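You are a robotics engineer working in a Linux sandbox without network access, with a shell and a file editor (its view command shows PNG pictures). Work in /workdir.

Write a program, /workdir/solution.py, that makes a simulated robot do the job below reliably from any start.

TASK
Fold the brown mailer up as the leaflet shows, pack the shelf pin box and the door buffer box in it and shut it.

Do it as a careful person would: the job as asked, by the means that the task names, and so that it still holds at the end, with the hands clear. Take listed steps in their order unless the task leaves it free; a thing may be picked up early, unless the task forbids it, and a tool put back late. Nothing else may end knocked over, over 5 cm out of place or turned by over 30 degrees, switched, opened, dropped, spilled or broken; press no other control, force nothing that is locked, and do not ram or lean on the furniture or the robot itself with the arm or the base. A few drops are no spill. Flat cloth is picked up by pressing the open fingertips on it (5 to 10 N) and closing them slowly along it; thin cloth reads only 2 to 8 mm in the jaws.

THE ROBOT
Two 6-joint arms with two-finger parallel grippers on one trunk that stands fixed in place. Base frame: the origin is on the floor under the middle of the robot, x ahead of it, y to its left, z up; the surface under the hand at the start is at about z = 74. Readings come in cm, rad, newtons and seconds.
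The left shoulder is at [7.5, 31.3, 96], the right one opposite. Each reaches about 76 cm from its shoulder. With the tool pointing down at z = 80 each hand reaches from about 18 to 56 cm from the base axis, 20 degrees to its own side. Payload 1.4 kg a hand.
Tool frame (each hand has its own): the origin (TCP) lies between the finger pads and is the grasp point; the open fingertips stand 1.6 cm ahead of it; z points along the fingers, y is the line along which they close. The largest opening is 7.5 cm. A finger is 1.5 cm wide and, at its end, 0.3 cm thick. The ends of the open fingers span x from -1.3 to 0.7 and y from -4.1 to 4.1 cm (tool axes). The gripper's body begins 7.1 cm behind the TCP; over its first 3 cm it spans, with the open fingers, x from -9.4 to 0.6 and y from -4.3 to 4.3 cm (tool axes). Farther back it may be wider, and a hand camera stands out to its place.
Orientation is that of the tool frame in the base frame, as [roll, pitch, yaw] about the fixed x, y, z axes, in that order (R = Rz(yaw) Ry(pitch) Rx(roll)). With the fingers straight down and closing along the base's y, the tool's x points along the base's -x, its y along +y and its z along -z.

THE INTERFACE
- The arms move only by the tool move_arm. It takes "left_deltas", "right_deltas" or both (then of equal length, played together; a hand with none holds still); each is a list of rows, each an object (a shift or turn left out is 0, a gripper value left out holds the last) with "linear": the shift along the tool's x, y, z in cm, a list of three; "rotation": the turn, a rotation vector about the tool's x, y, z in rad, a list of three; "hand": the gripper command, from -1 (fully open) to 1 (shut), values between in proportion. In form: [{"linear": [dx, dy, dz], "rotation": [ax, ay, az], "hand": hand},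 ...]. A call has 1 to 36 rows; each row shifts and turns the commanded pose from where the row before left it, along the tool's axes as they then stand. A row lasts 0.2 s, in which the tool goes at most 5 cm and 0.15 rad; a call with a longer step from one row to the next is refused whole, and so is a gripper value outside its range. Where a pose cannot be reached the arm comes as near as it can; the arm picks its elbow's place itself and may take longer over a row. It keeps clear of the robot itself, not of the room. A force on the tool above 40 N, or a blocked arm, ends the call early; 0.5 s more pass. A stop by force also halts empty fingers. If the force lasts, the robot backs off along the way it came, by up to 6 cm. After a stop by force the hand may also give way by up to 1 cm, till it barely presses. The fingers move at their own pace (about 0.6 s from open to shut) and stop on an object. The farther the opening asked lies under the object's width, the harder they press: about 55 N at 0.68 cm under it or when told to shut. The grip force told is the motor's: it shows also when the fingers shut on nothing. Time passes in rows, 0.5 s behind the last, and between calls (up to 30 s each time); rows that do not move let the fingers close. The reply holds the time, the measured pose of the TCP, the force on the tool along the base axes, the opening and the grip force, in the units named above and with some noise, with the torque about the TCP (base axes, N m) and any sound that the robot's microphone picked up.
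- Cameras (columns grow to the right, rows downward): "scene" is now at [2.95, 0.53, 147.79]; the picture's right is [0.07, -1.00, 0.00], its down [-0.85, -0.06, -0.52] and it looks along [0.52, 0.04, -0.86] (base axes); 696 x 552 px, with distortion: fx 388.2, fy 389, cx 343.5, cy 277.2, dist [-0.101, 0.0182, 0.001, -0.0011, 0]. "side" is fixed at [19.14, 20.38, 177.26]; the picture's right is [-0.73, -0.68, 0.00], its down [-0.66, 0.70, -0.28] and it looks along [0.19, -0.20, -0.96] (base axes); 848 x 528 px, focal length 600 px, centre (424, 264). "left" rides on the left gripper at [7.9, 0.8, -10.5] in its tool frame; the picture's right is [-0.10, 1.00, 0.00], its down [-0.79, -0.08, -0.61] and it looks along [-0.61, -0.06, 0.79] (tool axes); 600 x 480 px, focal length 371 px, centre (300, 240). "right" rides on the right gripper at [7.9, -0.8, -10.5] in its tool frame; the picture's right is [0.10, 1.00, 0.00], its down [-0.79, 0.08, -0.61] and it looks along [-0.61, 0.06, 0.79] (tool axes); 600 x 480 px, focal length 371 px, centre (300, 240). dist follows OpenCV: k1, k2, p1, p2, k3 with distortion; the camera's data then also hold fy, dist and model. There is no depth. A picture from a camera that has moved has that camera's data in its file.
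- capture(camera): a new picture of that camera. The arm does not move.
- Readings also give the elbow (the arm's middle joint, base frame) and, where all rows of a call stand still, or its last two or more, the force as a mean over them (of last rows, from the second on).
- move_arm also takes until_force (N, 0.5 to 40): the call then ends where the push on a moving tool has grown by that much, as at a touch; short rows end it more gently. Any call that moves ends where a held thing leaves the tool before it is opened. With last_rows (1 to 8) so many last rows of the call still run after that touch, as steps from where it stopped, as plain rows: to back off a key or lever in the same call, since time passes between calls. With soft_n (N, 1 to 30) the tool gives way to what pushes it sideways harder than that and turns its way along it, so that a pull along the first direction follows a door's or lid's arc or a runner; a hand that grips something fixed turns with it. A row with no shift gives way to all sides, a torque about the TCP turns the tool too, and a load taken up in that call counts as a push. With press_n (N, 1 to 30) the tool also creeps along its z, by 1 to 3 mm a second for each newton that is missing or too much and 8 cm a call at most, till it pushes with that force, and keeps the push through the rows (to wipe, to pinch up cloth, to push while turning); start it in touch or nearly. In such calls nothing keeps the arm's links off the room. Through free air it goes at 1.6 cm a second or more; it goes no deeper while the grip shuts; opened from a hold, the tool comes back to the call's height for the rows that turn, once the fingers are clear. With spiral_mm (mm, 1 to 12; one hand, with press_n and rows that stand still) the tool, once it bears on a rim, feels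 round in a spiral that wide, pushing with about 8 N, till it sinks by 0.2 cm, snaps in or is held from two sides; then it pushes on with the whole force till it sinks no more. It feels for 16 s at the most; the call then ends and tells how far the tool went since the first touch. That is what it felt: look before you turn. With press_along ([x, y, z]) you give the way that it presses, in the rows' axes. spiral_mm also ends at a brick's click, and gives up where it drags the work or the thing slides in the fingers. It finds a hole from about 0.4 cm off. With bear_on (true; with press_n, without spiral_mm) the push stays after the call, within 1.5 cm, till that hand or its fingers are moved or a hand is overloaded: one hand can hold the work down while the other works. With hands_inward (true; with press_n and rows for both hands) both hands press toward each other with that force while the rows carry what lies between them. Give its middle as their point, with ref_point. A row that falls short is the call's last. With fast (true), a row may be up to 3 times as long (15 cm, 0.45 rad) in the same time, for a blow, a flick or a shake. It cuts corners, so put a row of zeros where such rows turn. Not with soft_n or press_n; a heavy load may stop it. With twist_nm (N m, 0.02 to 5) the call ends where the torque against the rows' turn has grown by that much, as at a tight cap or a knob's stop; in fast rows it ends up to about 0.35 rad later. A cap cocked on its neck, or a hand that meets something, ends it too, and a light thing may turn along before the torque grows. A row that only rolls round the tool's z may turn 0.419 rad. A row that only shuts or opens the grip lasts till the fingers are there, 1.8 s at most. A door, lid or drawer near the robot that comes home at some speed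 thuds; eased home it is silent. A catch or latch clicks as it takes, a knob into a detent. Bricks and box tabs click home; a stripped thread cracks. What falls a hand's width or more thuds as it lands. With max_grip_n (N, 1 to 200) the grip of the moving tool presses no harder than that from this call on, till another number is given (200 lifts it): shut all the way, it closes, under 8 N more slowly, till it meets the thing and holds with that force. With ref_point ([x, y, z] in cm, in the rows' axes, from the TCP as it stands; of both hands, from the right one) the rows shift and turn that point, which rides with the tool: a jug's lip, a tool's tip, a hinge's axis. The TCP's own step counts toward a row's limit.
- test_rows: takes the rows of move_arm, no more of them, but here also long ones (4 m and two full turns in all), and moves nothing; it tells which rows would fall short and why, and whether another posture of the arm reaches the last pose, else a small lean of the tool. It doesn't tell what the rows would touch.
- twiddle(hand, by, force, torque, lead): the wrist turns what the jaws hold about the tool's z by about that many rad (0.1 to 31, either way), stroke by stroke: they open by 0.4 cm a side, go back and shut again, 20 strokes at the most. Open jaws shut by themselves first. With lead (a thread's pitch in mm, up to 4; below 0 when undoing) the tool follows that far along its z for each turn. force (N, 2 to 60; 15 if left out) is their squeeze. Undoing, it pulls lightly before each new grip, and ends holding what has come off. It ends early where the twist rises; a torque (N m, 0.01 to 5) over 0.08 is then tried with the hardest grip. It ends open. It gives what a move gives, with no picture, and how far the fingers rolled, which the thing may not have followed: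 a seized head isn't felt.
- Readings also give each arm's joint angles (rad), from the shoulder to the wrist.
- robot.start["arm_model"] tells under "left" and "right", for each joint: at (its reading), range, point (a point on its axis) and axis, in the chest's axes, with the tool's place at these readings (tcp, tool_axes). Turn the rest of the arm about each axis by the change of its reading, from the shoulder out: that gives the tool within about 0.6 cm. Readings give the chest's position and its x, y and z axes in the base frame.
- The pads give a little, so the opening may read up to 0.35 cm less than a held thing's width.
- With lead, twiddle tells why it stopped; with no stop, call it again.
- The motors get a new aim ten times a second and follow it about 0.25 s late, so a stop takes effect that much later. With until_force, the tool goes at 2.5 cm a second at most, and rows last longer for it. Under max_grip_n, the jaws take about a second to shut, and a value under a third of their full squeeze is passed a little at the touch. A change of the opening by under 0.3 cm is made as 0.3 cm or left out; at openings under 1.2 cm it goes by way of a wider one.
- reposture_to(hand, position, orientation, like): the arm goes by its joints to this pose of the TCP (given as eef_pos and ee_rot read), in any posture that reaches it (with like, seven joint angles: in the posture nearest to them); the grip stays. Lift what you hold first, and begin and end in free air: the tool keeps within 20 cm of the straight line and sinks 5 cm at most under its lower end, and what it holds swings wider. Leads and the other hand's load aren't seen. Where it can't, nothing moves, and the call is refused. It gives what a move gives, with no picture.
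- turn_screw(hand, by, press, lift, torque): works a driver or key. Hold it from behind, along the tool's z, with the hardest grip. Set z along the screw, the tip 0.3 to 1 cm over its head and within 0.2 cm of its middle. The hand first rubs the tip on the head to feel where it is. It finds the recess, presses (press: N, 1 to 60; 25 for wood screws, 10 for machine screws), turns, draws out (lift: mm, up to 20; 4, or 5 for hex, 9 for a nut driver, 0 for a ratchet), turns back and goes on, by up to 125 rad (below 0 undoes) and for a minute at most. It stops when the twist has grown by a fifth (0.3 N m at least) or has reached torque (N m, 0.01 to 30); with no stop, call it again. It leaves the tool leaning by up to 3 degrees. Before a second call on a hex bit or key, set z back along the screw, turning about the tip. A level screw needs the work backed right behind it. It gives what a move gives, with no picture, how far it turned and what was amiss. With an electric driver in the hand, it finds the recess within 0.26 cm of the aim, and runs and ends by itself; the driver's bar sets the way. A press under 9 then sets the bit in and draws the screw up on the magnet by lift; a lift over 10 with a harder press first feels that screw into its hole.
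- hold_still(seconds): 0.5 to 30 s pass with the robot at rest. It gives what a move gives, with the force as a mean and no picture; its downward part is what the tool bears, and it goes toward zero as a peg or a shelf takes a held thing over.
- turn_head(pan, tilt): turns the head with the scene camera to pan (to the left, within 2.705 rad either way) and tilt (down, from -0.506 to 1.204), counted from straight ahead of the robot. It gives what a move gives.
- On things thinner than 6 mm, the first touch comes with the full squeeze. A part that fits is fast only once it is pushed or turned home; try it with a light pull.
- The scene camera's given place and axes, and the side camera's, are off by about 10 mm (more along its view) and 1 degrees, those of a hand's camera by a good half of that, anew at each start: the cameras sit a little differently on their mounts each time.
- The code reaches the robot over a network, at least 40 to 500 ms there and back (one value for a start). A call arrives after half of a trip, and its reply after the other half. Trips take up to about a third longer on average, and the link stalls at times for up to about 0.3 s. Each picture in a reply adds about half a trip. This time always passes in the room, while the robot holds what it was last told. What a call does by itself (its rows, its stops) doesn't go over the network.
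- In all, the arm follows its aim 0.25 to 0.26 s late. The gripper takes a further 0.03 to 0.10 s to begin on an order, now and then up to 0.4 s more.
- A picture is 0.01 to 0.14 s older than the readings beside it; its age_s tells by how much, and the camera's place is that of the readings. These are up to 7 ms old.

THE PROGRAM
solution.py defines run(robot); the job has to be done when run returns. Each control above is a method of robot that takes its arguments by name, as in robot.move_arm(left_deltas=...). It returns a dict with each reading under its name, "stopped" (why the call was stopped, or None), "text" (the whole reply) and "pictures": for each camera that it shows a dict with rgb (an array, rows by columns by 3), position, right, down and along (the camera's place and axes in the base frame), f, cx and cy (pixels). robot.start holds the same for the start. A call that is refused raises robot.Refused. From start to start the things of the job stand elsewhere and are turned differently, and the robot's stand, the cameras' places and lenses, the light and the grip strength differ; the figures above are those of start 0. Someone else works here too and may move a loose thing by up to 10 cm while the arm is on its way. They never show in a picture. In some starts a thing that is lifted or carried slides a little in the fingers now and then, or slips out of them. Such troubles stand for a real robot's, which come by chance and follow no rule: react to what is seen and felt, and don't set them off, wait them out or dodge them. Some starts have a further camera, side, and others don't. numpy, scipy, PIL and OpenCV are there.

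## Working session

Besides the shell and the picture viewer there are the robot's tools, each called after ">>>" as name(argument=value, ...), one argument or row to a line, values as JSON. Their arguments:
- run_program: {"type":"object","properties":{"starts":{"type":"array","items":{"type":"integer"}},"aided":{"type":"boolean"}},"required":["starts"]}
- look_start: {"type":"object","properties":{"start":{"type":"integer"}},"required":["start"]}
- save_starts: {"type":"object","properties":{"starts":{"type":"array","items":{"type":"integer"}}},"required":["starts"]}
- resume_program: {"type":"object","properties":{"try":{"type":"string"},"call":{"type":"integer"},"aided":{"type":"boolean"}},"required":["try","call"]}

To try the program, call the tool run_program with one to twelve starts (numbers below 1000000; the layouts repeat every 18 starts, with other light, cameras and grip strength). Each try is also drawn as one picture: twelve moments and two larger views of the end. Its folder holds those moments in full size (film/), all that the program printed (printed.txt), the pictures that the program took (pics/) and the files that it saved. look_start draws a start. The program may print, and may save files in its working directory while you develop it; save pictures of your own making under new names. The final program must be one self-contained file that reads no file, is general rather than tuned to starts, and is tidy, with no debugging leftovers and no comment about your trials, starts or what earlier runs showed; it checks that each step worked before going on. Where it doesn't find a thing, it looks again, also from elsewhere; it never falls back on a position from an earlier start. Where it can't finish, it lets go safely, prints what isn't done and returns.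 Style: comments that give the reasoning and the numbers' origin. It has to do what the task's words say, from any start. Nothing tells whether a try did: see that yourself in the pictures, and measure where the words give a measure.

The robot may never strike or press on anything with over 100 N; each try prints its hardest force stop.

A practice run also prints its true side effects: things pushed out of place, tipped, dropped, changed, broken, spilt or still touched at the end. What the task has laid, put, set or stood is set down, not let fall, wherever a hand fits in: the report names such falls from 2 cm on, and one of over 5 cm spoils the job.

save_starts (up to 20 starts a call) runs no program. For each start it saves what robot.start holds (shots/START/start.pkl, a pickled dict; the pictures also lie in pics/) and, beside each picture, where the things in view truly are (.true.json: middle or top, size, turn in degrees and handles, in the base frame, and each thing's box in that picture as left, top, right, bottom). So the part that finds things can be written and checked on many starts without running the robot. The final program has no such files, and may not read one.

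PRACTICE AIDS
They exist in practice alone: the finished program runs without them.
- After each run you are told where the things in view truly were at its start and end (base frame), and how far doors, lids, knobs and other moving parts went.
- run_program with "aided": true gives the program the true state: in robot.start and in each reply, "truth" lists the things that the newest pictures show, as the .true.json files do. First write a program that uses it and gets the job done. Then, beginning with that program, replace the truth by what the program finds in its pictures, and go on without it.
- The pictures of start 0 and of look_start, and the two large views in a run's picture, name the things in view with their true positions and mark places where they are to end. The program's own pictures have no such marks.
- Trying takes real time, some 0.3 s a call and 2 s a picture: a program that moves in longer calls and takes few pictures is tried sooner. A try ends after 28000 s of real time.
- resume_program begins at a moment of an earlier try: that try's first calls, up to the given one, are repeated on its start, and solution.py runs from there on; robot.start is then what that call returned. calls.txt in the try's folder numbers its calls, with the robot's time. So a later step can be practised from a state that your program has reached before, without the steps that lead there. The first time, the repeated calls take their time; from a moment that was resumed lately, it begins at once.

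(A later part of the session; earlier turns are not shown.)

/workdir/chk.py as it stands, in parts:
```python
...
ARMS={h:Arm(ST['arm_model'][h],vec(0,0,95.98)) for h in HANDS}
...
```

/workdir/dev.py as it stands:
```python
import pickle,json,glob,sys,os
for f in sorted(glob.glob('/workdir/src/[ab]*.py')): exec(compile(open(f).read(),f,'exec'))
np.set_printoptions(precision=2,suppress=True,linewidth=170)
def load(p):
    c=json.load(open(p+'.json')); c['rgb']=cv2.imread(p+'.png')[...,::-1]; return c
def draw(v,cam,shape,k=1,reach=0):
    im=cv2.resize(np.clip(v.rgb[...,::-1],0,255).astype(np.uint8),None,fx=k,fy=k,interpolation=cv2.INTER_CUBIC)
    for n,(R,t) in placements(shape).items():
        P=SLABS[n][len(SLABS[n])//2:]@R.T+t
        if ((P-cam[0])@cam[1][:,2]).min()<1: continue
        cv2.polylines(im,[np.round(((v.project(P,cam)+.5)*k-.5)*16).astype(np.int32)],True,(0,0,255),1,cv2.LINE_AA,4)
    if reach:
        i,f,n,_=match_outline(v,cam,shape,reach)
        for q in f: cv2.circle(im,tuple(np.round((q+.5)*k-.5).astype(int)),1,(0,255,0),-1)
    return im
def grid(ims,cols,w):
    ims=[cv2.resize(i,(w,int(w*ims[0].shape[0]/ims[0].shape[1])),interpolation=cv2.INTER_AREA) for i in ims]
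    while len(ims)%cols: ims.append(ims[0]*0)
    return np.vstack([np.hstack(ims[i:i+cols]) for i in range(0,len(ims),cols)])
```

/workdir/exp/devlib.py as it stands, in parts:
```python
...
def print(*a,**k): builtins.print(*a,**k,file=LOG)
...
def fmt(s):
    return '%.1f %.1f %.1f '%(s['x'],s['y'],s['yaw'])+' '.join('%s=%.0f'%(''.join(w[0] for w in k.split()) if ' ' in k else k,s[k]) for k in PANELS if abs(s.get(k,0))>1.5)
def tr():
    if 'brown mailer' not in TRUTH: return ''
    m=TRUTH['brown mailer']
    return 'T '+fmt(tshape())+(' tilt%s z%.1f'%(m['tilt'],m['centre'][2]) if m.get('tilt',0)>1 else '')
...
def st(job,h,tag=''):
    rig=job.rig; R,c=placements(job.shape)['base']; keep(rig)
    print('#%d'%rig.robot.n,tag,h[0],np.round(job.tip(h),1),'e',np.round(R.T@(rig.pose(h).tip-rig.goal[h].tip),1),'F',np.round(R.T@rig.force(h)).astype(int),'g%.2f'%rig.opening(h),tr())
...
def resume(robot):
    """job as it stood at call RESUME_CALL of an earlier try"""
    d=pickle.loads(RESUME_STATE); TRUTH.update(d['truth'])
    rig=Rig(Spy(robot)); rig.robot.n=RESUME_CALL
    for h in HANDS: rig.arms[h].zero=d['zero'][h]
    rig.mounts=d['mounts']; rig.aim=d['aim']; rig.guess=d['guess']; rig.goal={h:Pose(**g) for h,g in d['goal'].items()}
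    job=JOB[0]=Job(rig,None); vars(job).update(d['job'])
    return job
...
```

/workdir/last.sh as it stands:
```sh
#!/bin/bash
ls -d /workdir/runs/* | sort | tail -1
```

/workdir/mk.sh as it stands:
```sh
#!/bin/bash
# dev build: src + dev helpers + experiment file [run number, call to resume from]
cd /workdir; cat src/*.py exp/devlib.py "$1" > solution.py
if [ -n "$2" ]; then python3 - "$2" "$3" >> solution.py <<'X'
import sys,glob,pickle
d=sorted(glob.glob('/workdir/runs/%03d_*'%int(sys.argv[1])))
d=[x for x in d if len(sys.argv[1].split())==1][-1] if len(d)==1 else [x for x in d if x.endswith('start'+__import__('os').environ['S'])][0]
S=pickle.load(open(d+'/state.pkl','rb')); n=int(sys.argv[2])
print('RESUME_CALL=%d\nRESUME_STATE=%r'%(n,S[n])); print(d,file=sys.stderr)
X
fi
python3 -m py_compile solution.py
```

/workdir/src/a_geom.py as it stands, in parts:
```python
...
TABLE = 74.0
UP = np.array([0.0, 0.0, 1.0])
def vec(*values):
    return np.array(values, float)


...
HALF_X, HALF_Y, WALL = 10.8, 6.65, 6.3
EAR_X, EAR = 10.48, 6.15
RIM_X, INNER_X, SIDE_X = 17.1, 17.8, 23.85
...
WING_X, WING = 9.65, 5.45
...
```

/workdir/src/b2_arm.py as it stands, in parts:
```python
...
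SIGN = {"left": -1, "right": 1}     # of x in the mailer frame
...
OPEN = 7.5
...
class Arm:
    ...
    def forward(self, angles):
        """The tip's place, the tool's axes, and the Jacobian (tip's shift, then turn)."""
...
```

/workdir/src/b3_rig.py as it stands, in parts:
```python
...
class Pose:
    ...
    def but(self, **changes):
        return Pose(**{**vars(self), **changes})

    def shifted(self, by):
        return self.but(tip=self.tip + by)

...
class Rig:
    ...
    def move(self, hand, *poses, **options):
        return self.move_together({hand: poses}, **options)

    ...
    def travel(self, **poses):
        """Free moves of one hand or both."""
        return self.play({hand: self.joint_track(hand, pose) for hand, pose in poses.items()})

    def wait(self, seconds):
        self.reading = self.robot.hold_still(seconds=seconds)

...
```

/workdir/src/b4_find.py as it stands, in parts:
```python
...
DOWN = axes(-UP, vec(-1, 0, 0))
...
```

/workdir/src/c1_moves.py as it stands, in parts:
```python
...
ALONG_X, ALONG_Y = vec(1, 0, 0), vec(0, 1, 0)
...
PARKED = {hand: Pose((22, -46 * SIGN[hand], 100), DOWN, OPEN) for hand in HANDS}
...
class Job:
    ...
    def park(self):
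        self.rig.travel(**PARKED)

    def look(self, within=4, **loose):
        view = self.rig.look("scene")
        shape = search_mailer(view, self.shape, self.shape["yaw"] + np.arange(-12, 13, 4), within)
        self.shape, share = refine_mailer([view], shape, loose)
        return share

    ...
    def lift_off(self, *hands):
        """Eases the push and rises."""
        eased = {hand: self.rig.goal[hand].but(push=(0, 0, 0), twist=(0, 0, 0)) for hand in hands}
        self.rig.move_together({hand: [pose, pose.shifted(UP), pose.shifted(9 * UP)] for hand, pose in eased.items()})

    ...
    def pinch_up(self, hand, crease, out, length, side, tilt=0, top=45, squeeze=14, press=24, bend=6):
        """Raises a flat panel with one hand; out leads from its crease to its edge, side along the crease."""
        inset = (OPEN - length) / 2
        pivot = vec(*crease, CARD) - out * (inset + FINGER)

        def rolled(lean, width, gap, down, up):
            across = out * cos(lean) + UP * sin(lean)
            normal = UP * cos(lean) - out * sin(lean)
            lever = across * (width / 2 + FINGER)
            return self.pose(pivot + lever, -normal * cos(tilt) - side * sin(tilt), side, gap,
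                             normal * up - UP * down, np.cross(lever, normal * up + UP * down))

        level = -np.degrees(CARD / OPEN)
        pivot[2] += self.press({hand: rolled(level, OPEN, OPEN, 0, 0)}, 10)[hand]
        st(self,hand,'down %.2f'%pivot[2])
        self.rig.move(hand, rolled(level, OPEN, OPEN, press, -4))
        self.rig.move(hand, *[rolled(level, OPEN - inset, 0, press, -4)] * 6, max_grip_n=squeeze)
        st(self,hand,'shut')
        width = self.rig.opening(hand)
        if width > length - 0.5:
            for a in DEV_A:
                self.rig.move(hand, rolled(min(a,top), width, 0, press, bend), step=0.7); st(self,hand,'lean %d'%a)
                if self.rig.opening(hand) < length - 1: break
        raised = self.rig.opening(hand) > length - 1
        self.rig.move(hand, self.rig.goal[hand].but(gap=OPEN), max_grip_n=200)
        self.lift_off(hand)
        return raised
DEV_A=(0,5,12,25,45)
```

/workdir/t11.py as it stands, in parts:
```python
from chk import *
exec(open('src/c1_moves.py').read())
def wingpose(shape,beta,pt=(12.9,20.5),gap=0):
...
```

View /workdir/v/m.png

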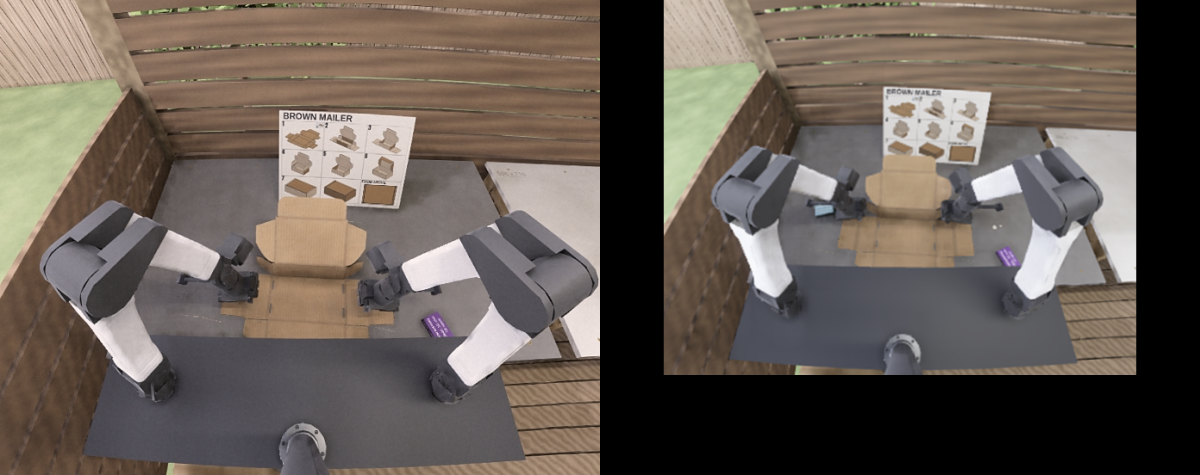

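```bash
cd /workdir
cat > exp/g5.py <<'X'
def run(robot):
    job=resume(robot); rig=job.rig; h='right'
    job.lift_off('left'); rig.travel(left=PARKED['left'])
    p=rig.goal[h]; c=vec(job.shape['x'],job.shape['y'],TABLE)
    p=p.shifted(vec(7.5,0,0.5)); rig.move(h,p,step=1); job.shape['x']+=7.5; st(job,h,'carried')
    p=p.but(gap=4); rig.move(h,p); rig.move(h,p.shifted(-p.rot[:,2]*5)); st(job,h,'free')
    job.park()
    job.shape.update({'back':85,'lid':-45,'left back ear':-30,'right back ear':-30,'right wing':15})
    loose={'back':10,'lid':10,'left back ear':15,'right back ear':15,'right wing':15}
    print(job.look(**loose),fmt(job.shape),tr()); rig.wait(.5); st(job,h)
    ok=job.pinch_up(h,(6,-HALF_Y),-ALONG_Y,WALL,ALONG_X,tilt=5); rig.look('scene'); rig.wait(.5); st(job,h,str(ok))
X
./mk.sh exp/g5.py 25 54 && python3 dry.py
```

```text
run:776 n=14 marg 4.3 lj4
run:778 n=8 marg 4.4 rj4
run:779 n=1 marg 4.4 rj4/workdir/runs/025_start4
Traceback (most recent call last):
  File "/workdir/dry.py", line 44, in <module>
    G['run'](Fake()); print('dry ok, about %d s'%(N[0]*.2))
    ~~~~~~~~^^^^^^^^
  File "solution.py", line 779, in run
    p=p.but(gap=4); rig.move(h,p); rig.move(h,p.shifted(-p.rot[:,2]*5)); st(job,h,'free')
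                                   ~~~~~~~~^^^^^^^^^^^^^^^^^^^^^^^^^^^^
  File "solution.py", line 429, in move
    return self.move_together({hand: poses}, **options)
           ~~~~~~~~~~~~~~~~~~^^^^^^^^^^^^^^^^^^^^^^^^^^
  File "solution.py", line 439, in move_together
    return self.play(tracks, **options)
           ~~~~~~~~~^^^^^^^^^^^^^^^^^^^
  File "/workdir/dry.py", line 18, in play
    rows={h:rig.rows(h,p) for h,p in tracks.items()}; n=max(map(len,rows.values())); N[0]+=n+3
            ~~~~~~~~^^^^^
  File "solution.py", line 394, in rows
    raise Trouble(f"the {hand} hand can't reach {np.round(pose.tip, 1)}")
Trouble: the right hand can't reach [ 47.7 -16.   88.4]
```

>>> resume_program(
  try="025_start4",
  call=54,
  aided=true,
)

```text
start 4: the program crashed; ended at 147 s after 4 calls; force stops 0; side effects: none; picture: runs/029_start4/film.png
truly, at the start (base frame, cm): brown mailer middle [30.3, -1.3, 74.1], turned -91.0 degrees; shelf pin box middle [39.8, 30.0, 74.9], turned -76.0 degrees; brown mailer inside top [30.7, -1.3, 74.3], turned -91.0 degrees; door buffer box middle [21.1, -36.4, 74.9], turned 23.0 degrees; brown mailer left outer wall middle [30.6, 12.7, 74.1], turned to 0.0 degrees (shut 90.0, open 0.0); brown mailer right outer wall middle [29.9, -15.3, 74.1], turned to 0.0 degrees (shut 90.0, open 0.0); brown mailer left wall top middle [30.7, 16.2, 74.1], turned to 0.0 degrees (shut 90.0, open 0.0); brown mailer right wall top middle [29.8, -18.8, 74.1], turned to 0.0 degrees (shut 90.0, open 0.0); brown mailer left inner wall middle [30.8, 19.6, 74.1], turned to 0.0 degrees (shut 90.0, open 0.0); brown mailer right back ear middle [39.6, -15.0, 74.1], turned to 0.0 degrees (shut 90.0, open 0.0); brown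 mailer left back ear middle [40.3, 12.0, 74.1], turned to 0.0 degrees (shut 90.0, open 0.0); brown mailer right inner wall middle [29.7, -22.2, 74.1], turned to 0.0 degrees (shut 90.0, open 0.0); brown mailer left front ear middle [20.9, 12.4, 74.1], turned to -0.0 degrees (shut 90.0, open 0.0); brown mailer right front ear middle [20.3, -14.5, 74.1], turned to -0.0 degrees (shut 90.0, open 0.0); brown mailer back wall middle [40.1, -1.5, 74.1], turned to -0.0 degrees (shut 90.0, open 0.0); brown mailer front wall middle [20.5, -1.0, 74.1], turned to 0.0 degrees (shut 90.0, open 0.0)
truly, at the end (base frame, cm): brown mailer middle [38.4, -0.1, 74.2], turned -97.0 degrees; shelf pin box middle [39.8, 30.0, 74.9], turned -76.0 degrees; brown mailer inside top [38.8, -0.1, 74.3], turned -97.0 degrees; door buffer box middle [21.1, -36.4, 74.9], turned 23.0 degrees; brown mailer right lid wing middle [49.1, -13.3, 85.4], turned to 21.7 degrees (shut 90.0, open 0.0); brown mailer right back ear middle [45.7, -14.0, 76.9], turned to -35.2 degrees (shut 90.0, open 0.0); brown mailer lid middle [50.9, -1.6, 84.7], turned to -40.3 degrees (shut 90.0, open 0.0); brown mailer tuck flap middle [57.9, -2.4, 90.7], turned to 0.0 degrees (shut 90.0, open 0.0); brown mailer right outer wall middle [36.8, -14.0, 74.2], turned to 0.1 degrees (shut 90.0, open 0.0); brown mailer right wall top middle [36.4, -17.5, 74.2], turned to -0.0 degrees (shut 90.0, open 0.0); brown mailer back wall middle [45.5, -0.9, 77.3], turned to 80.8 degrees (shut 90.0, open 0.0); brown mailer right inner wall middle [36.0, -20.9, 74.2], turned to -0.0 degrees (shut 90.0, open 0.0); leaflet middle [73.6, -13.2, 87.3], turned -94.0 degrees; brown mailer right front ear middle [27.3, -12.3, 74.2], turned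 to 0.0 degrees (shut 90.0, open 0.0); brown mailer left lid wing middle [52.4, 10.4, 84.8], turned to 0.2 degrees (shut 90.0, open 0.0); brown mailer front wall middle [28.7, 1.1, 74.2], turned to 0.0 degrees (shut 90.0, open 0.0)
truly, parts that move: brown mailer left outer wall turns from 90 (shut) to 0 (open) degrees: 0 at the start, 0 to 0.2 on the way, 0 at the end; brown mailer right outer wall turns from 90 (shut) to 0 (open) degrees: 0 at the start, 0 to 0.1 on the way, 0.1 at the end; brown mailer left wall top turns from 90 (shut) to 0 (open) degrees: 0 at the start, 0 to 0 on the way, -0 at the end; brown mailer right wall top turns from 90 (shut) to 0 (open) degrees: 0 at the start, 0 to 0 on the way, -0 at the end; brown mailer left inner wall turns from 90 (shut) to 0 (open) degrees: 0 at the start, 0 to 0 on the way, -0 at the end; brown mailer right back ear turns from 90 (shut) to 0 (open) degrees: 0 at the start, -40.5 to 0 on the way, -35.2 at the end; brown mailer left back ear turns from 90 (shut) to 0 (open) degrees: 0 at the start, -40.5 to 0.2 on the way, -35.2 at the end; brown mailer right inner wall turns from 90 (shut) to 0 (open) degrees: 0 at the start, 0 to 0 on the way, -0 at the end
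Traceback (most recent call last):
  File "solution.py", line 779, in run
    p=p.but(gap=4); rig.move(h,p); rig.move(h,p.shifted(-p.rot[:,2]*5)); st(job,h,'free')
                                   ~~~~~~~~^^^^^^^^^^^^^^^^^^^^^^^^^^^^
  File "solution.py", line 429, in move
    return self.move_together({hand: poses}, **options)
           ~~~~~~~~~~~~~~~~~~^^^^^^^^^^^^^^^^^^^^^^^^^^
  File "solution.py", line 439, in move_together
    return self.play(tracks, **options)
           ~~~~~~~~~^^^^^^^^^^^^^^^^^^^
  File "solution.py", line 739, in _kept
    r=_play(rig,*a,**k); keep(rig); return r
  File "solution.py", line 410, in play
    rows = {hand: self.rows(hand, poses) for hand, poses in tracks.items()}
                  ~~~~~~~~~^^^^^^^^^^^^^
  File "solution.py", line 394, in rows
    raise Trouble(f"the {hand} hand can't reach {np.round(pose.tip, 1)}")
<run_path>.Trouble: the right hand can't reach [ 47.7 -16.   88.4]
```

```bash
cd /workdir && d=$(./last.sh); cat $d/log.txt; ls $d/pics
```

```text
#57 carried r [13.  10.5 12.8] e [ 0.2 -0.1 -0.3] F [-1 -9 -1] g0.21 T 38.6 -0.1 -96.0 back=84 lid=-39 rbe=-35 rw=13 lbe=-35 tilt3 z74.7ls: cannot access '/workdir/runs/029_start4/pics': No such file or directory
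```

```bash
cd /workdir && cat > exp/g5.py <<'X'
def run(robot):
    job=resume(robot); rig=job.rig; h='right'
    p=rig.goal[h].but(gap=4); rig.move(h,p); rig.move(h,p.shifted(vec(-.5,-4.5,1))); st(job,h,'free')
    job.park()
    job.shape.update({'back':85,'lid':-45,'left back ear':-30,'right back ear':-30,'right wing':15})
    loose={'back':10,'lid':10,'left back ear':15,'right back ear':15,'right wing':15}
    print(job.look(**loose),fmt(job.shape),tr()); rig.wait(.5); st(job,h)
    ok=job.pinch_up(h,(6,-HALF_Y),-ALONG_Y,WALL,ALONG_X,tilt=5); rig.look('scene'); rig.wait(.5); st(job,h,str(ok))
X
./mk.sh exp/g5.py 29 57 && python3 dry.py
```

```text
run:776 n=1 marg 4.4 rj4/workdir/runs/029_start4
Traceback (most recent call last):
  File "/workdir/dry.py", line 44, in <module>
    G['run'](Fake()); print('dry ok, about %d s'%(N[0]*.2))
    ~~~~~~~~^^^^^^^^
  File "solution.py", line 776, in run
    p=rig.goal[h].but(gap=4); rig.move(h,p); rig.move(h,p.shifted(vec(-.5,-4.5,1))); st(job,h,'free')
                                             ~~~~~~~~^^^^^^^^^^^^^^^^^^^^^^^^^^^^^^
  File "solution.py", line 429, in move
    return self.move_together({hand: poses}, **options)
           ~~~~~~~~~~~~~~~~~~^^^^^^^^^^^^^^^^^^^^^^^^^^
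  File "solution.py", line 439, in move_together
    return self.play(tracks, **options)
           ~~~~~~~~~^^^^^^^^^^^^^^^^^^^
  File "/workdir/dry.py", line 18, in play
    rows={h:rig.rows(h,p) for h,p in tracks.items()}; n=max(map(len,rows.values())); N[0]+=n+3
            ~~~~~~~~^^^^^
  File "solution.py", line 394, in rows
    raise Trouble(f"the {hand} hand can't reach {np.round(pose.tip, 1)}")
Trouble: the right hand can't reach [ 46.7 -18.4  88. ]
```

```bash
cd /workdir && python3 - <<'X'
import pickle,numpy as np
np.set_printoptions(precision=2,suppress=True)
S=pickle.load(open('runs/029_start4/state.pkl','rb')); d=pickle.loads(S[57]); print(np.degrees(d['guess']['right']),d['goal']['right'],d['job'])
from chk import *
a=ARMS['right']
# arm geometry at zero-ish
for q in ([0,0,90,0,90,0],[0,0,90,88,90,0],[0,0,90,-88,90,0],[0,45,90,45,90,0],[0,45,90,45,135,0],[0,45,90,45,170,0]):
    t,R,J=a.forward(np.radians(q)); print(q,t,'z',R[:,2],'x',R[:,0])
X
```

```text
[  4.23  59.58  50.78  83.69  34.28 -54.97] {'tip': array([ 47.18, -13.93,  87.02]), 'rot': array([[-0.68, -0.7 , -0.2 ],
       [-0.51,  0.27,  0.81],
       [-0.52,  0.66, -0.55]]), 'gap': 0.0, 'push': array([0., 0., 0.]), 'twist': array([0., 0., 0.])} {'shape': {'x': np.float64(36.790091883125974), 'y': np.float64(-0.9424202195831342), 'yaw': np.float64(-91.0839915644599)}}
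[0, 0, 90, 0, 90, 0] [ 58.13 -30.   123.88] z [1. 0. 0.] x [ 0. -0. -1.]
[0, 0, 90, 88, 90, 0] [ 28.9  -30.   102.61] z [ 0.04 -0.   -1.  ] x [-1.   -0.   -0.04]
[0, 0, 90, -88, 90, 0] [ 37.89 -30.   153.84] z [ 0.03 -0.    1.  ] x [ 1.    0.   -0.03]
[0, 45, 90, 45, 90, 0] [ 43.74 -30.    75.94] z [ 0. -0. -1.] x [-1. -0. -0.]
[0, 45, 90, 45, 135, 0] [ 43.74 -42.89  81.28] z [ 0.   -0.71 -0.71] x [-1. -0. -0.]
[0, 45, 90, 45, 170, 0] [ 43.74 -47.95  91.  ] z [ 0.   -0.98 -0.17] x [-1. -0. -0.]
```

```bash
cd /workdir && sed -i 's/p=rig.goal\[h\].but(gap=4)/p=rig.goal[h].but(gap=5)/; s/vec(-.5,-4.5,1)/vec(-2,-4.5,-.5)/' exp/g5.py && ./mk.sh exp/g5.py 29 57 && python3 dry.py
```

```text
run:776 n=1 marg 4.4 rj4
run:776 n=2 marg 2.0 rj4
park:638<run:777 n=14 marg 2.1 rj4
dry ok, about 19 s/workdir/runs/029_start4
```

>>> resume_program(
  try="029_start4",
  call=57,
  aided=true,
)

```text
start 4: the program ran to its end; ended at 180 s after 18 calls; force stops 0; side effects: none; picture: runs/030_start4/film.png
truly, at the start (base frame, cm): brown mailer middle [30.3, -1.3, 74.1], turned -91.0 degrees; shelf pin box middle [39.8, 30.0, 74.9], turned -76.0 degrees; brown mailer inside top [30.7, -1.3, 74.3], turned -91.0 degrees; door buffer box middle [21.1, -36.4, 74.9], turned 23.0 degrees; brown mailer left outer wall middle [30.6, 12.7, 74.1], turned to 0.0 degrees (shut 90.0, open 0.0); brown mailer right outer wall middle [29.9, -15.3, 74.1], turned to 0.0 degrees (shut 90.0, open 0.0); brown mailer left wall top middle [30.7, 16.2, 74.1], turned to 0.0 degrees (shut 90.0, open 0.0); brown mailer right wall top middle [29.8, -18.8, 74.1], turned to 0.0 degrees (shut 90.0, open 0.0); brown mailer left inner wall middle [30.8, 19.6, 74.1], turned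 to 0.0 degrees (shut 90.0, open 0.0); brown mailer right back ear middle [39.6, -15.0, 74.1], turned to 0.0 degrees (shut 90.0, open 0.0); brown mailer left back ear middle [40.3, 12.0, 74.1], turned to 0.0 degrees (shut 90.0, open 0.0); brown mailer right inner wall middle [29.7, -22.2, 74.1], turned to 0.0 degrees (shut 90.0, open 0.0); brown mailer left front ear middle [20.9, 12.4, 74.1], turned to -0.0 degrees (shut 90.0, open 0.0); brown mailer right front ear middle [20.3, -14.5, 74.1], turned to -0.0 degrees (shut 90.0, open 0.0); brown mailer back wall middle [40.1, -1.5, 74.1], turned to -0.0 degrees (shut 90.0, open 0.0); brown mailer front wall middle [20.5, -1.0, 74.1], turned to 0.0 degrees (shut 90.0, open 0.0)
truly, at the end (base frame, cm): brown mailer middle [39.2, -0.4, 74.2], turned -97.0 degrees; shelf pin box middle [39.8, 30.0, 74.9], turned -76.0 degrees; brown mailer inside top [39.6, -0.5, 74.3], turned -97.0 degrees; door buffer box middle [21.1, -36.4, 74.9], turned 23.0 degrees; brown mailer front wall middle [29.5, 0.7, 74.2], turned to 0.2 degrees (shut 90.0, open 0.0); brown mailer right front ear middle [28.0, -12.7, 74.2], turned to 0.0 degrees (shut 90.0, open 0.0); brown mailer right outer wall middle [37.6, -14.3, 74.2], turned to 0.0 degrees (shut 90.0, open 0.0); brown mailer right wall top middle [37.2, -17.8, 74.2], turned to -0.0 degrees (shut 90.0, open 0.0); brown mailer back wall middle [46.3, -1.3, 77.3], turned to 79.9 degrees (shut 90.0, open 0.0); brown mailer right inner wall middle [36.8, -21.2, 74.2], turned to -0.0 degrees (shut 90.0, open 0.0); brown mailer right back ear middle [46.3, -14.4, 76.9], turned to -30.1 degrees (shut 90.0, open 0.0); brown mailer right lid wing middle [50.1, -13.7, 85.2], turned to 21.7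 degrees (shut 90.0, open 0.0); brown mailer left front ear middle [31.1, 14.1, 74.2], turned to 0.3 degrees (shut 90.0, open 0.0); brown mailer lid middle [51.9, -1.9, 84.4], turned to -41.6 degrees (shut 90.0, open 0.0); brown mailer left outer wall middle [40.8, 13.5, 74.2], turned to 0.2 degrees (shut 90.0, open 0.0); brown mailer left back ear middle [49.3, 11.6, 76.9], turned to -30.2 degrees (shut 90.0, open 0.0)
truly, parts that move: brown mailer left outer wall turns from 90 (shut) to 0 (open) degrees: 0 at the start, 0 to 0.7 on the way, 0.2 at the end; brown mailer right outer wall turns from 90 (shut) to 0 (open) degrees: 0 at the start, 0 to 0.1 on the way, 0 at the end; brown mailer left wall top turns from 90 (shut) to 0 (open) degrees: 0 at the start, 0 to 0.1 on the way, 0.1 at the end; brown mailer right wall top turns from 90 (shut) to 0 (open) degrees: 0 at the start, 0 to 0 on the way, -0 at the end; brown mailer left inner wall turns from 90 (shut) to 0 (open) degrees: 0 at the start, 0 to 0.1 on the way, 0.1 at the end; brown mailer right back ear turns from 90 (shut) to 0 (open) degrees: 0 at the start, -35.2 to 0 on the way, -30.1 at the end; brown mailer left back ear turns from 90 (shut) to 0 (open) degrees: 0 at the start, -35.2 to 0 on the way, -30.2 at the end; brown mailer right inner wall turns from 90 (shut) to 0 (open) degrees: 0 at the start, 0 to 0 on the way, -0 at the end
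```

```bash
cd /workdir && d=$(./last.sh); cat $d/log.txt; ls $d/pics
```

```text
#59 free r [17.   8.7 12.5] e [-0.4 -0.  -0. ] F [ 1  7 -1] g4.97 T 38.4 -0.1 -97.0 back=81 lid=-40 rbe=-35 rw=22 lbe=-35
0.847571189279732 37.5 0.3 -96.4 back=83 lid=-49 rbe=-34 rw=14 lbe=-34 T 38.4 -0.1 -97.0 back=81 lid=-40 rbe=-35 rw=22 lbe=-35
#62  r [ 47.8 -10.3  26.2] e [ 0.  -0.1  0.2] F [1 2 2] g7.48 T 38.4 -0.1 -97.0 back=81 lid=-40 rbe=-35 rw=22 lbe=-35
#65 down 0.34 r [  5.9 -10.1   0.2] e [-0.1 -0.3  0. ] F [ 2 -1  9] g7.46 T 38.4 -0.1 -97.0 back=81 lid=-40 rbe=-35 rw=22 lbe=-35
#67 shut r [ 6.2 -9.8  0.1] e [ 0.2 -0.3 -0.1] F [-3  0 22] g6.89 T 38.3 -0.1 -97.0 back=82 lid=-40 rbe=-35 rw=22 lbe=-35
#68 lean 0 r [ 6.  -9.8  0.4] e [-0.  -0.3  0. ] F [-2  1 16] g6.87 T 38.3 -0.1 -97.0 front=3 back=82 lid=-40 rbe=-35 rw=22 lbe=-35
#69 lean 5 r [ 6.1 -9.7  0.5] e [ 0.1 -0.2 -0.1] F [ 1 -3 15] g6.86 T 38.3 -0.1 -97.0 front=8 back=82 lid=-40 rbe=-35 rw=22 lbe=-35
#70 lean 12 r [  6.  -10.1   0.9] e [ 0.  -0.6 -0.2] F [-4  1 12] g5.80 T 38.3 -0.1 -97.0 back=82 lid=-40 rbe=-35 rw=22 lbe=-35
#71 lean 25 r [ 5.5 -8.4  0.7] e [-0.5  0.8 -1.3] F [ 3 -4  3] g1.40 T 38.3 -0.2 -98.0 back=81 lid=-41 rbe=-33 rw=22 lbe=-35
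#75 False r [ 5.9 -9.4 10.9] e [-0.1 -0.3 -0. ] F [ 0  0 -2] g7.48 T 39.2 -0.4 -97.0 back=80 lid=-42 rbe=-30 rw=22 lbe=-30
087_scene.json
087_scene.png
102_scene.json
102_scene.png
```

```bash
cd /workdir && cat > exp/g5.py <<'X'
DEV_A=(14,45)
def run(robot):
    job=resume(robot); rig=job.rig; h='right'
    for sq,pr in ((22,30),(30,32),(30,32)):
        ok=job.pinch_up(h,(6,-HALF_Y),-ALONG_Y,WALL,ALONG_X,tilt=0,squeeze=sq,press=pr); st(job,h,str(ok))
        if ok: break
        job.park(); job.look(back=5,lid=5)
X
./mk.sh exp/g5.py 30 62 && python3 dry.py
```

```text
park:638<run:780 n=14 marg 4.3 lj4
park:638<run:780 n=14 marg 4.3 lj4
park:638<run:780 n=14 marg 4.3 lj4
dry ok, about 55 s/workdir/runs/030_start4
```

>>> resume_program(
  try="030_start4",
  call=62,
  aided=true,
)

```text
start 4: the program crashed; ended at 200 s after 18 calls; force stops 1, the hardest at 62 N; side effects: spares front is still touched; picture: runs/031_start4/film.png
truly, at the start (base frame, cm): brown mailer middle [30.3, -1.3, 74.1], turned -91.0 degrees; shelf pin box middle [39.8, 30.0, 74.9], turned -76.0 degrees; brown mailer inside top [30.7, -1.3, 74.3], turned -91.0 degrees; door buffer box middle [21.1, -36.4, 74.9], turned 23.0 degrees; brown mailer left outer wall middle [30.6, 12.7, 74.1], turned to 0.0 degrees (shut 90.0, open 0.0); brown mailer right outer wall middle [29.9, -15.3, 74.1], turned to 0.0 degrees (shut 90.0, open 0.0); brown mailer left wall top middle [30.7, 16.2, 74.1], turned to 0.0 degrees (shut 90.0, open 0.0); brown mailer right wall top middle [29.8, -18.8, 74.1], turned to 0.0 degrees (shut 90.0, open 0.0); brown mailer left inner wall middle [30.8, 19.6, 74.1], turned to 0.0 degrees (shut 90.0, open 0.0); brown mailer right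 back ear middle [39.6, -15.0, 74.1], turned to 0.0 degrees (shut 90.0, open 0.0); brown mailer left back ear middle [40.3, 12.0, 74.1], turned to 0.0 degrees (shut 90.0, open 0.0); brown mailer right inner wall middle [29.7, -22.2, 74.1], turned to 0.0 degrees (shut 90.0, open 0.0); brown mailer left front ear middle [20.9, 12.4, 74.1], turned to -0.0 degrees (shut 90.0, open 0.0); brown mailer right front ear middle [20.3, -14.5, 74.1], turned to -0.0 degrees (shut 90.0, open 0.0); brown mailer back wall middle [40.1, -1.5, 74.1], turned to -0.0 degrees (shut 90.0, open 0.0); brown mailer front wall middle [20.5, -1.0, 74.1], turned to 0.0 degrees (shut 90.0, open 0.0)
truly, at the end (base frame, cm): brown mailer middle [40.4, 0.6, 74.4], turned -98.0 degrees; shelf pin box middle [39.8, 30.0, 74.9], turned -76.0 degrees; brown mailer inside top [40.8, 0.6, 74.5], turned -98.0 degrees; door buffer box middle [21.1, -36.4, 74.9], turned 23.0 degrees; brown mailer front wall middle [30.8, 1.9, 74.2], turned to 3.6 degrees (shut 90.0, open 0.0); brown mailer right front ear middle [29.1, -11.5, 74.2], turned to 0.2 degrees (shut 90.0, open 0.0); brown mailer right outer wall middle [38.6, -13.3, 74.4], turned to 0.5 degrees (shut 90.0, open 0.0); brown mailer right wall top middle [38.2, -16.7, 74.4], turned to -0.0 degrees (shut 90.0, open 0.0); brown mailer back wall middle [48.0, -0.4, 77.6], turned to 70.3 degrees (shut 90.0, open 0.0); brown mailer right inner wall middle [37.7, -20.1, 74.5], turned to -0.0 degrees (shut 90.0, open 0.0); brown mailer right back ear middle [47.6, -13.5, 77.0], turned to -29.7 degrees (shut 90.0, open 0.0); brown mailer left front ear middle [32.6, 15.3, 74.3], turned to 0.4 degrees (shut 90.0, open 0.0); brown mailer left outer wall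 middle [42.3, 14.5, 74.4], turned to 0.5 degrees (shut 90.0, open 0.0); brown mailer right lid wing middle [52.9, -13.0, 84.3], turned to 21.7 degrees (shut 90.0, open 0.0); brown mailer lid middle [54.7, -1.3, 83.4], turned to -46.1 degrees (shut 90.0, open 0.0); brown mailer left wall top middle [42.7, 18.0, 74.4], turned to 0.1 degrees (shut 90.0, open 0.0)
truly, parts that move: brown mailer left outer wall turns from 90 (shut) to 0 (open) degrees: 0 at the start, 0 to 0.7 on the way, 0.5 at the end; brown mailer right outer wall turns from 90 (shut) to 0 (open) degrees: 0 at the start, 0 to 0.5 on the way, 0.5 at the end; brown mailer left wall top turns from 90 (shut) to 0 (open) degrees: 0 at the start, 0 to 0.1 on the way, 0.1 at the end; brown mailer right wall top turns from 90 (shut) to 0 (open) degrees: 0 at the start, 0 to 0 on the way, -0 at the end; brown mailer left inner wall turns from 90 (shut) to 0 (open) degrees: 0 at the start, 0 to 0.1 on the way, 0.1 at the end; brown mailer right back ear turns from 90 (shut) to 0 (open) degrees: 0 at the start, -35.2 to 0 on the way, -29.7 at the end; brown mailer left back ear turns from 90 (shut) to 0 (open) degrees: 0 at the start, -35.2 to 0 on the way, -33.2 at the end; brown mailer right inner wall turns from 90 (shut) to 0 (open) degrees: 0 at the start, 0 to 0 on the way, -0 at the end
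Traceback (most recent call last):
  File "solution.py", line 778, in run
    ok=job.pinch_up(h,(6,-HALF_Y),-ALONG_Y,WALL,ALONG_X,tilt=0,squeeze=sq,press=pr); st(job,h,str(ok))
  File "solution.py", line 697, in pinch_up
    self.lift_off(hand)
    ~~~~~~~~~~~~~^^^^^^
  File "solution.py", line 656, in lift_off
    self.rig.move_together({hand: [pose, pose.shifted(UP), pose.shifted(9 * UP)] for hand, pose in eased.items()})
    ~~~~~~~~~~~~~~~~~~~~~~^^^^^^^^^^^^^^^^^^^^^^^^^^^^^^^^^^^^^^^^^^^^^^^^^^^^^^^^^^^^^^^^^^^^^^^^^^^^^^^^^^^^^^^^
  File "solution.py", line 439, in move_together
    return self.play(tracks, **options)
           ~~~~~~~~~^^^^^^^^^^^^^^^^^^^
  File "solution.py", line 739, in _kept
    r=_play(rig,*a,**k); keep(rig); return r
  File "solution.py", line 410, in play
    rows = {hand: self.rows(hand, poses) for hand, poses in tracks.items()}
                  ~~~~~~~~~^^^^^^^^^^^^^
  File "solution.py", line 394, in rows
    raise Trouble(f"the {hand} hand can't reach {np.round(pose.tip, 1)}")
<run_path>.Trouble: the right hand can't reach [28.5 -3.2 79.7]
```

```bash
cd /workdir && d=$(./last.sh); cat $d/log.txt
```

```text
#65 down 0.27 r [  5.8 -10.1   0.1] e [-0.2 -0.3 -0. ] F [ 0 -1  8] g7.46 T 38.4 -0.1 -97.0 back=81 lid=-40 rbe=-35 rw=22 lbe=-35
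#67 shut r [ 6.1 -9.8 -0. ] e [ 0.1 -0.3 -0.1] F [ 0 -1 29] g6.80 T 38.3 -0.1 -97.0 back=82 lid=-40 rbe=-35 rw=22 lbe=-35
#68 lean 14 r [ 5.7 -9.3  0.8] e [-0.3  0.  -0.4] F [ 0  1 16] g4.44 T 38.3 0.0 -97.0 back=82 lid=-41 rbe=-35 rw=22 lbe=-35
#70 False r [ 5.9 -9.6 10.1] e [-0.1 -0.3 -0.1] F [ 0  0 -1] g7.50 T 38.4 -0.1 -97.0 back=81 lid=-41 rbe=-33 rw=22 lbe=-33
#75 down 0.32 r [  5.8 -10.1   0.2] e [-0.2 -0.3  0. ] F [-1 -2  8] g7.50 T 38.4 -0.1 -97.0 back=81 lid=-41 rbe=-33 rw=22 lbe=-33
#77 shut r [  6.3 -10.2  -0.2] e [ 0.3 -0.7 -0.4] F [ 0 -1 30] g5.87 T 38.4 -0.1 -97.0 back=80 lid=-42 rbe=-33 rw=22 lbe=-33
#78 lean 14 r [  6.  -10.2   1.2] e [-0.  -1.3  0.1] F [-1 -5 24] g5.66 T 38.4 -0.1 -97.0 front=19 back=81 lid=-42 rbe=-33 rw=22 lbe=-33
#79 lean 45 r [ 5.6 -7.   0.4] e [-0.4  1.  -2.2] F [ 4 -8 12] g0.00 T 39.3 0.3 -96.0 front=2 back=71 lid=-46 rbe=-31 rw=22 lbe=-33 tilt2 z74.4
   TEXT 80 ['stopped in row 2 (right hand): the force on the tool passed its limit at 62 N (the readings are from after the stop); the commanded pose is now the measured one']
```

```bash
cd /workdir && python3 - <<'X'
s=open('src/c1_moves.py').read()
s=s.replace('''        self.rig.move(hand, self.rig.goal[hand].but(gap=OPEN), max_grip_n=200)
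        self.lift_off(hand)
''','''        free = self.rig.goal[hand].but(gap=OPEN, push=(0, 0, 0), twist=(0, 0, 0))
        self.rig.move(hand, free.shifted(0.5 * UP), rolled(15, OPEN, OPEN, 0, 0).shifted(7 * UP), max_grip_n=200)
''')
open('src/c1_moves.py','w').write(s)
X
cat > exp/g7.py <<'X'
DEV_A=(5,12,22,40)
def run(robot):
    job=resume(robot); rig=job.rig
    for h,cr,L,sq,pr,b,tilt in (('right',(WING_X,20),WING,13,28,4,15),('left',(-WING_X,20),WING,9,22,4,15),('right',(EAR_X,9.3),EAR,7,16,2,5),('left',(-INNER_X,0),6.05,12,26,4,0),('right',(INNER_X,0),6.05,16,30,4,0)):
        ok=job.pinch_up(h,cr,ALONG_X*SIGN[h],L,-ALONG_Y,tilt=tilt,squeeze=sq,press=pr,bend=b); st(job,h,str(ok))
        job.park(); job.look()
X
./mk.sh exp/g7.py 19 23 && python3 dry.py
```

```text
press:648<pinch_up:685<run:778 n=14 marg 6.0 rj4
park:638<run:779 n=16 marg 4.3 lj4
park:638<run:779 n=16 marg 4.3 lj4
park:638<run:779 n=15 marg 4.3 lj4
park:638<run:779 n=14 marg 4.3 lj4
press:649<pinch_up:685<run:778 n=4 plat 3.0 r
press:650<pinch_up:685<run:778 n=7 plat 3.0 r
pinch_up:687<run:778 n=6 plat 3.0 r
pinch_up:688<run:778 n=7 plat 3.0 r
pinch_up:697<run:778 n=13 plat 3.0 r
park:638<run:779 n=14 marg 4.3 lj4
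dry ok, about 84 s/workdir/runs/019_start4
```

>>> resume_program(
  try="019_start4",
  call=23,
  aided=true,
)

```text
start 4: the program crashed; ended at 76 s after 9 calls; force stops 0; side effects: spares right dust is still touched; picture: runs/032_start4/film.png
truly, at the start (base frame, cm): brown mailer middle [30.3, -1.3, 74.1], turned -91.0 degrees; shelf pin box middle [39.8, 30.0, 74.9], turned -76.0 degrees; brown mailer inside top [30.7, -1.3, 74.3], turned -91.0 degrees; door buffer box middle [21.1, -36.4, 74.9], turned 23.0 degrees; brown mailer left outer wall middle [30.6, 12.7, 74.1], turned to 0.0 degrees (shut 90.0, open 0.0); brown mailer right outer wall middle [29.9, -15.3, 74.1], turned to 0.0 degrees (shut 90.0, open 0.0); brown mailer left wall top middle [30.7, 16.2, 74.1], turned to 0.0 degrees (shut 90.0, open 0.0); brown mailer right wall top middle [29.8, -18.8, 74.1], turned to 0.0 degrees (shut 90.0, open 0.0); brown mailer left inner wall middle [30.8, 19.6, 74.1], turned to 0.0 degrees (shut 90.0, open 0.0); brown mailer right back ear middle [39.6, -15.0, 74.1], turned to 0.0 degrees (shut 90.0, open 0.0); brown mailer left back ear middle [40.3, 12.0, 74.1], turned to 0.0 degrees (shut 90.0, open 0.0); brown mailer right inner wall middle [29.7, -22.2, 74.1], turned to 0.0 degrees (shut 90.0, open 0.0); brown mailer left front ear middle [20.9, 12.4, 74.1], turned to -0.0 degrees (shut 90.0, open 0.0); brown mailer right front ear middle [20.3, -14.5, 74.1], turned to -0.0 degrees (shut 90.0, open 0.0); brown mailer back wall middle [40.1, -1.5, 74.1], turned to -0.0 degrees (shut 90.0, open 0.0); brown mailer front wall middle [20.5, -1.0, 74.1], turned to 0.0 degrees (shut 90.0, open 0.0)
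truly, at the end (base frame, cm): brown mailer middle [30.6, -1.2, 74.2], turned -91.0 degrees; shelf pin box middle [39.8, 30.0, 74.9], turned -76.0 degrees; brown mailer inside top [31.0, -1.2, 74.3], turned -91.0 degrees; door buffer box middle [21.1, -36.4, 74.9], turned 23.0 degrees; brown mailer right lid wing middle [50.0, -12.9, 75.7], turned to 42.6 degrees (shut 90.0, open 0.0); brown mailer right back ear middle [40.0, -14.8, 74.2], turned to 0.2 degrees (shut 90.0, open 0.0); brown mailer lid middle [50.0, -1.5, 74.1], turned to 0.0 degrees (shut 90.0, open 0.0); brown mailer tuck flap middle [59.3, -1.7, 74.2], turned to 0.1 degrees (shut 90.0, open 0.0); brown mailer back wall middle [40.4, -1.3, 74.2], turned to -0.0 degrees (shut 90.0, open 0.0); brown mailer right outer wall middle [30.3, -15.2, 74.2], turned to 0.0 degrees (shut 90.0, open 0.0); brown mailer right wall top middle [30.3, -18.7, 74.2], turned to -0.0 degrees (shut 90.0, open 0.0); brown mailer right inner wall middle [30.2, -22.1, 74.2], turned to -0.0 degrees (shut 90.0, open 0.0); brown mailer left lid wing middle [50.4, 10.5, 74.2], turned to 0.0 degrees (shut 90.0, open 0.0); leaflet middle [73.6, -13.2, 87.3], turned -94.0 degrees; brown mailer left back ear middle [40.5, 12.1, 74.2], turned to 0.0 degrees (shut 90.0, open 0.0); brown mailer right front ear middle [20.7, -14.5, 74.2], turned to 0.0 degrees (shut 90.0, open 0.0)
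truly, parts that move: brown mailer left outer wall turns from 90 (shut) to 0 (open) degrees: 0 at the start, 0 to 0 on the way, 0 at the end; brown mailer right outer wall turns from 90 (shut) to 0 (open) degrees: 0 at the start, 0 to 0 on the way, 0 at the end; brown mailer left wall top turns from 90 (shut) to 0 (open) degrees: 0 at the start, 0 to 0 on the way, 0 at the end; brown mailer right wall top turns from 90 (shut) to 0 (open) degrees: 0 at the start, 0 to 0 on the way, -0 at the end; brown mailer left inner wall turns from 90 (shut) to 0 (open) degrees: 0 at the start, 0 to 0 on the way, 0 at the end; brown mailer right back ear turns from 90 (shut) to 0 (open) degrees: 0 at the start, 0 to 0.2 on the way, 0.2 at the end; brown mailer left back ear turns from 90 (shut) to 0 (open) degrees: 0 at the start, 0 to 0 on the way, 0 at the end; brown mailer right inner wall turns from 90 (shut) to 0 (open) degrees: 0 at the start, 0 to 0 on the way, -0 at the end
Traceback (most recent call last):
  File "solution.py", line 778, in run
    ok=job.pinch_up(h,cr,ALONG_X*SIGN[h],L,-ALONG_Y,tilt=tilt,squeeze=sq,press=pr,bend=b); st(job,h,str(ok))
  File "solution.py", line 697, in pinch_up
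    self.rig.move(hand, free.shifted(0.5 * UP), rolled(15, OPEN, OPEN, 0, 0).shifted(7 * UP), max_grip_n=200)
    ~~~~~~~~~~~~~^^^^^^^^^^^^^^^^^^^^^^^^^^^^^^^^^^^^^^^^^^^^^^^^^^^^^^^^^^^^^^^^^^^^^^^^^^^^^^^^^^^^^^^^^^^^
  File "solution.py", line 429, in move
    return self.move_together({hand: poses}, **options)
           ~~~~~~~~~~~~~~~~~~^^^^^^^^^^^^^^^^^^^^^^^^^^
  File "solution.py", line 439, in move_together
    return self.play(tracks, **options)
           ~~~~~~~~~^^^^^^^^^^^^^^^^^^^
  File "solution.py", line 739, in _kept
    r=_play(rig,*a,**k); keep(rig); return r
  File "solution.py", line 410, in play
    rows = {hand: self.rows(hand, poses) for hand, poses in tracks.items()}
                  ~~~~~~~~~^^^^^^^^^^^^^
  File "solution.py", line 394, in rows
    raise Trouble(f"the {hand} hand can't reach {np.round(pose.tip, 1)}")
<run_path>.Trouble: the right hand can't reach [ 49.1 -12.3  76.6]
```

```bash
cd /workdir && d=$(./last.sh); cat $d/log.txt
```

```text
#26 down 0.21 r [12.3 19.9  0. ] e [-0.1 -0.1 -0.1] F [-1  1 14] g7.49 T 30.3 -1.3 -91.0 
#28 shut r [11.9 19.4 -0.5] e [ 0.  -0.6 -0.5] F [ 1  2 28] g6.40 T 30.3 -1.4 -92.0 
#29 lean 5 r [11.8 19.7  0.3] e [-0.  -0.3 -0.2] F [ 1  0 24] g6.37 T 30.3 -1.4 -92.0 rw=9
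#30 lean 12 r [11.7 19.7  0.7] e [-0.  -0.3 -0.2] F [ 1  1 24] g6.31 T 30.3 -1.4 -92.0 rw=17
#31 lean 22 r [12.2 19.9  1.3] e [ 0.6 -0.1 -0.2] F [ 1 -1 20] g5.05 T 30.3 -1.4 -92.0 rw=27
#32 lean 40 r [11.3 20.7  1.9] e [ 0.3  0.7 -0.6] F [ 7 -5 24] g4.89 T 30.6 -1.2 -91.0 rw=43
```

```bash
cd /workdir && cat > exp/g7.py <<'X'
DEV_A=(8,14,22)
def run(robot):
    job=resume(robot); rig=job.rig
    for h,cr,L,sq,pr,b,tilt in (('left',(-WING_X,20),WING,9,22,4,18),('right',(EAR_X,9.3),EAR,7,16,2,5),('left',(-INNER_X,0),6.05,11,26,4,0),('right',(INNER_X,0),6.05,8,22,4,0),('right',(WING_X,20),WING,7,20,4,18)):
        ok=job.pinch_up(h,cr,ALONG_X*SIGN[h],L,-ALONG_Y,tilt=tilt,squeeze=sq,press=pr,bend=b); st(job,h,str(ok))
        job.park(); job.look()
X
sed -i 's/rolled(15, OPEN, OPEN, 0, 0).shifted(7 \* UP)/rolled(5, OPEN, OPEN, 0, 0).shifted(6 * UP)/' src/c1_moves.py
./mk.sh exp/g7.py 19 23 && python3 dry.py | grep -v "4.3 lj4"
```

```text
press:648<pinch_up:685<run:778 n=15 marg 5.0 lj4
press:649<pinch_up:685<run:778 n=4 plat 3.0 r
press:650<pinch_up:685<run:778 n=7 plat 3.0 r
pinch_up:687<run:778 n=4 plat 3.0 r
pinch_up:688<run:778 n=7 plat 3.0 r
pinch_up:697<run:778 n=10 plat 3.0 r
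dry ok, about 80 s/workdir/runs/019_start4
```

>>> resume_program(
  try="019_start4",
  call=23,
  aided=true,
)

```text
start 4: the program ran to its end; ended at 178 s after 55 calls; force stops 0; side effects: none; picture: runs/033_start4/film.png
truly, at the start (base frame, cm): brown mailer middle [30.3, -1.3, 74.1], turned -91.0 degrees; shelf pin box middle [39.8, 30.0, 74.9], turned -76.0 degrees; brown mailer inside top [30.7, -1.3, 74.3], turned -91.0 degrees; door buffer box middle [21.1, -36.4, 74.9], turned 23.0 degrees; brown mailer left outer wall middle [30.6, 12.7, 74.1], turned to 0.0 degrees (shut 90.0, open 0.0); brown mailer right outer wall middle [29.9, -15.3, 74.1], turned to 0.0 degrees (shut 90.0, open 0.0); brown mailer left wall top middle [30.7, 16.2, 74.1], turned to 0.0 degrees (shut 90.0, open 0.0); brown mailer right wall top middle [29.8, -18.8, 74.1], turned to 0.0 degrees (shut 90.0, open 0.0); brown mailer left inner wall middle [30.8, 19.6, 74.1], turned to 0.0 degrees (shut 90.0, open 0.0); brown mailer right back ear middle [39.6, -15.0, 74.1], turned to 0.0 degrees (shut 90.0, open 0.0); brown mailer left back ear middle [40.3, 12.0, 74.1], turned to 0.0 degrees (shut 90.0, open 0.0); brown mailer right inner wall middle [29.7, -22.2, 74.1], turned to 0.0 degrees (shut 90.0, open 0.0); brown mailer left front ear middle [20.9, 12.4, 74.1], turned to -0.0 degrees (shut 90.0, open 0.0); brown mailer right front ear middle [20.3, -14.5, 74.1], turned to -0.0 degrees (shut 90.0, open 0.0); brown mailer back wall middle [40.1, -1.5, 74.1], turned to -0.0 degrees (shut 90.0, open 0.0); brown mailer front wall middle [20.5, -1.0, 74.1], turned to 0.0 degrees (shut 90.0, open 0.0)
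truly, at the end (base frame, cm): brown mailer middle [30.2, -1.1, 74.2], turned -91.0 degrees; shelf pin box middle [39.8, 30.0, 74.9], turned -76.0 degrees; brown mailer inside top [30.6, -1.1, 74.3], turned -91.0 degrees; door buffer box middle [21.1, -36.4, 74.9], turned 23.0 degrees; brown mailer right inner wall middle [29.7, -22.0, 74.2], turned to 0.1 degrees (shut 90.0, open 0.0); brown mailer left inner wall middle [30.7, 19.8, 74.2], turned to 0.7 degrees (shut 90.0, open 0.0); brown mailer right wall top middle [29.8, -18.6, 74.2], turned to 0.0 degrees (shut 90.0, open 0.0); brown mailer left wall top middle [30.6, 16.4, 74.2], turned to 0.3 degrees (shut 90.0, open 0.0); brown mailer right front ear middle [20.2, -14.3, 74.2], turned to 0.0 degrees (shut 90.0, open 0.0); brown mailer right outer wall middle [29.8, -15.1, 74.2], turned to 0.0 degrees (shut 90.0, open 0.0); brown mailer left front ear middle [20.8, 12.6, 74.2], turned to 0.0 degrees (shut 90.0, open 0.0); brown mailer left outer wall middle [30.5, 12.9, 74.2], turned to -0.0 degrees (shut 90.0, open 0.0); brown mailer right back ear middle [39.5, -14.8, 74.3], turned to 3.6 degrees (shut 90.0, open 0.0)
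truly, parts that move: brown mailer left outer wall turns from 90 (shut) to 0 (open) degrees: 0 at the start, -0.1 to 0 on the way, -0 at the end; brown mailer right outer wall turns from 90 (shut) to 0 (open) degrees: 0 at the start, 0 to 0 on the way, 0 at the end; brown mailer left wall top turns from 90 (shut) to 0 (open) degrees: 0 at the start, 0 to 11.3 on the way, 0.3 at the end; brown mailer right wall top turns from 90 (shut) to 0 (open) degrees: 0 at the start, 0 to 13.4 on the way, 0 at the end; brown mailer left inner wall turns from 90 (shut) to 0 (open) degrees: 0 at the start, 0 to 15.2 on the way, 0.7 at the end; brown mailer right back ear turns from 90 (shut) to 0 (open) degrees: 0 at the start, 0 to 17.9 on the way, 3.6 at the end; brown mailer left back ear turns from 90 (shut) to 0 (open) degrees: 0 at the start, 0 to 0 on the way, 0 at the end; brown mailer right inner wall turns from 90 (shut) to 0 (open) degrees: 0 at the start, 0 to 13.4 on the way, 0.1 at the end
```

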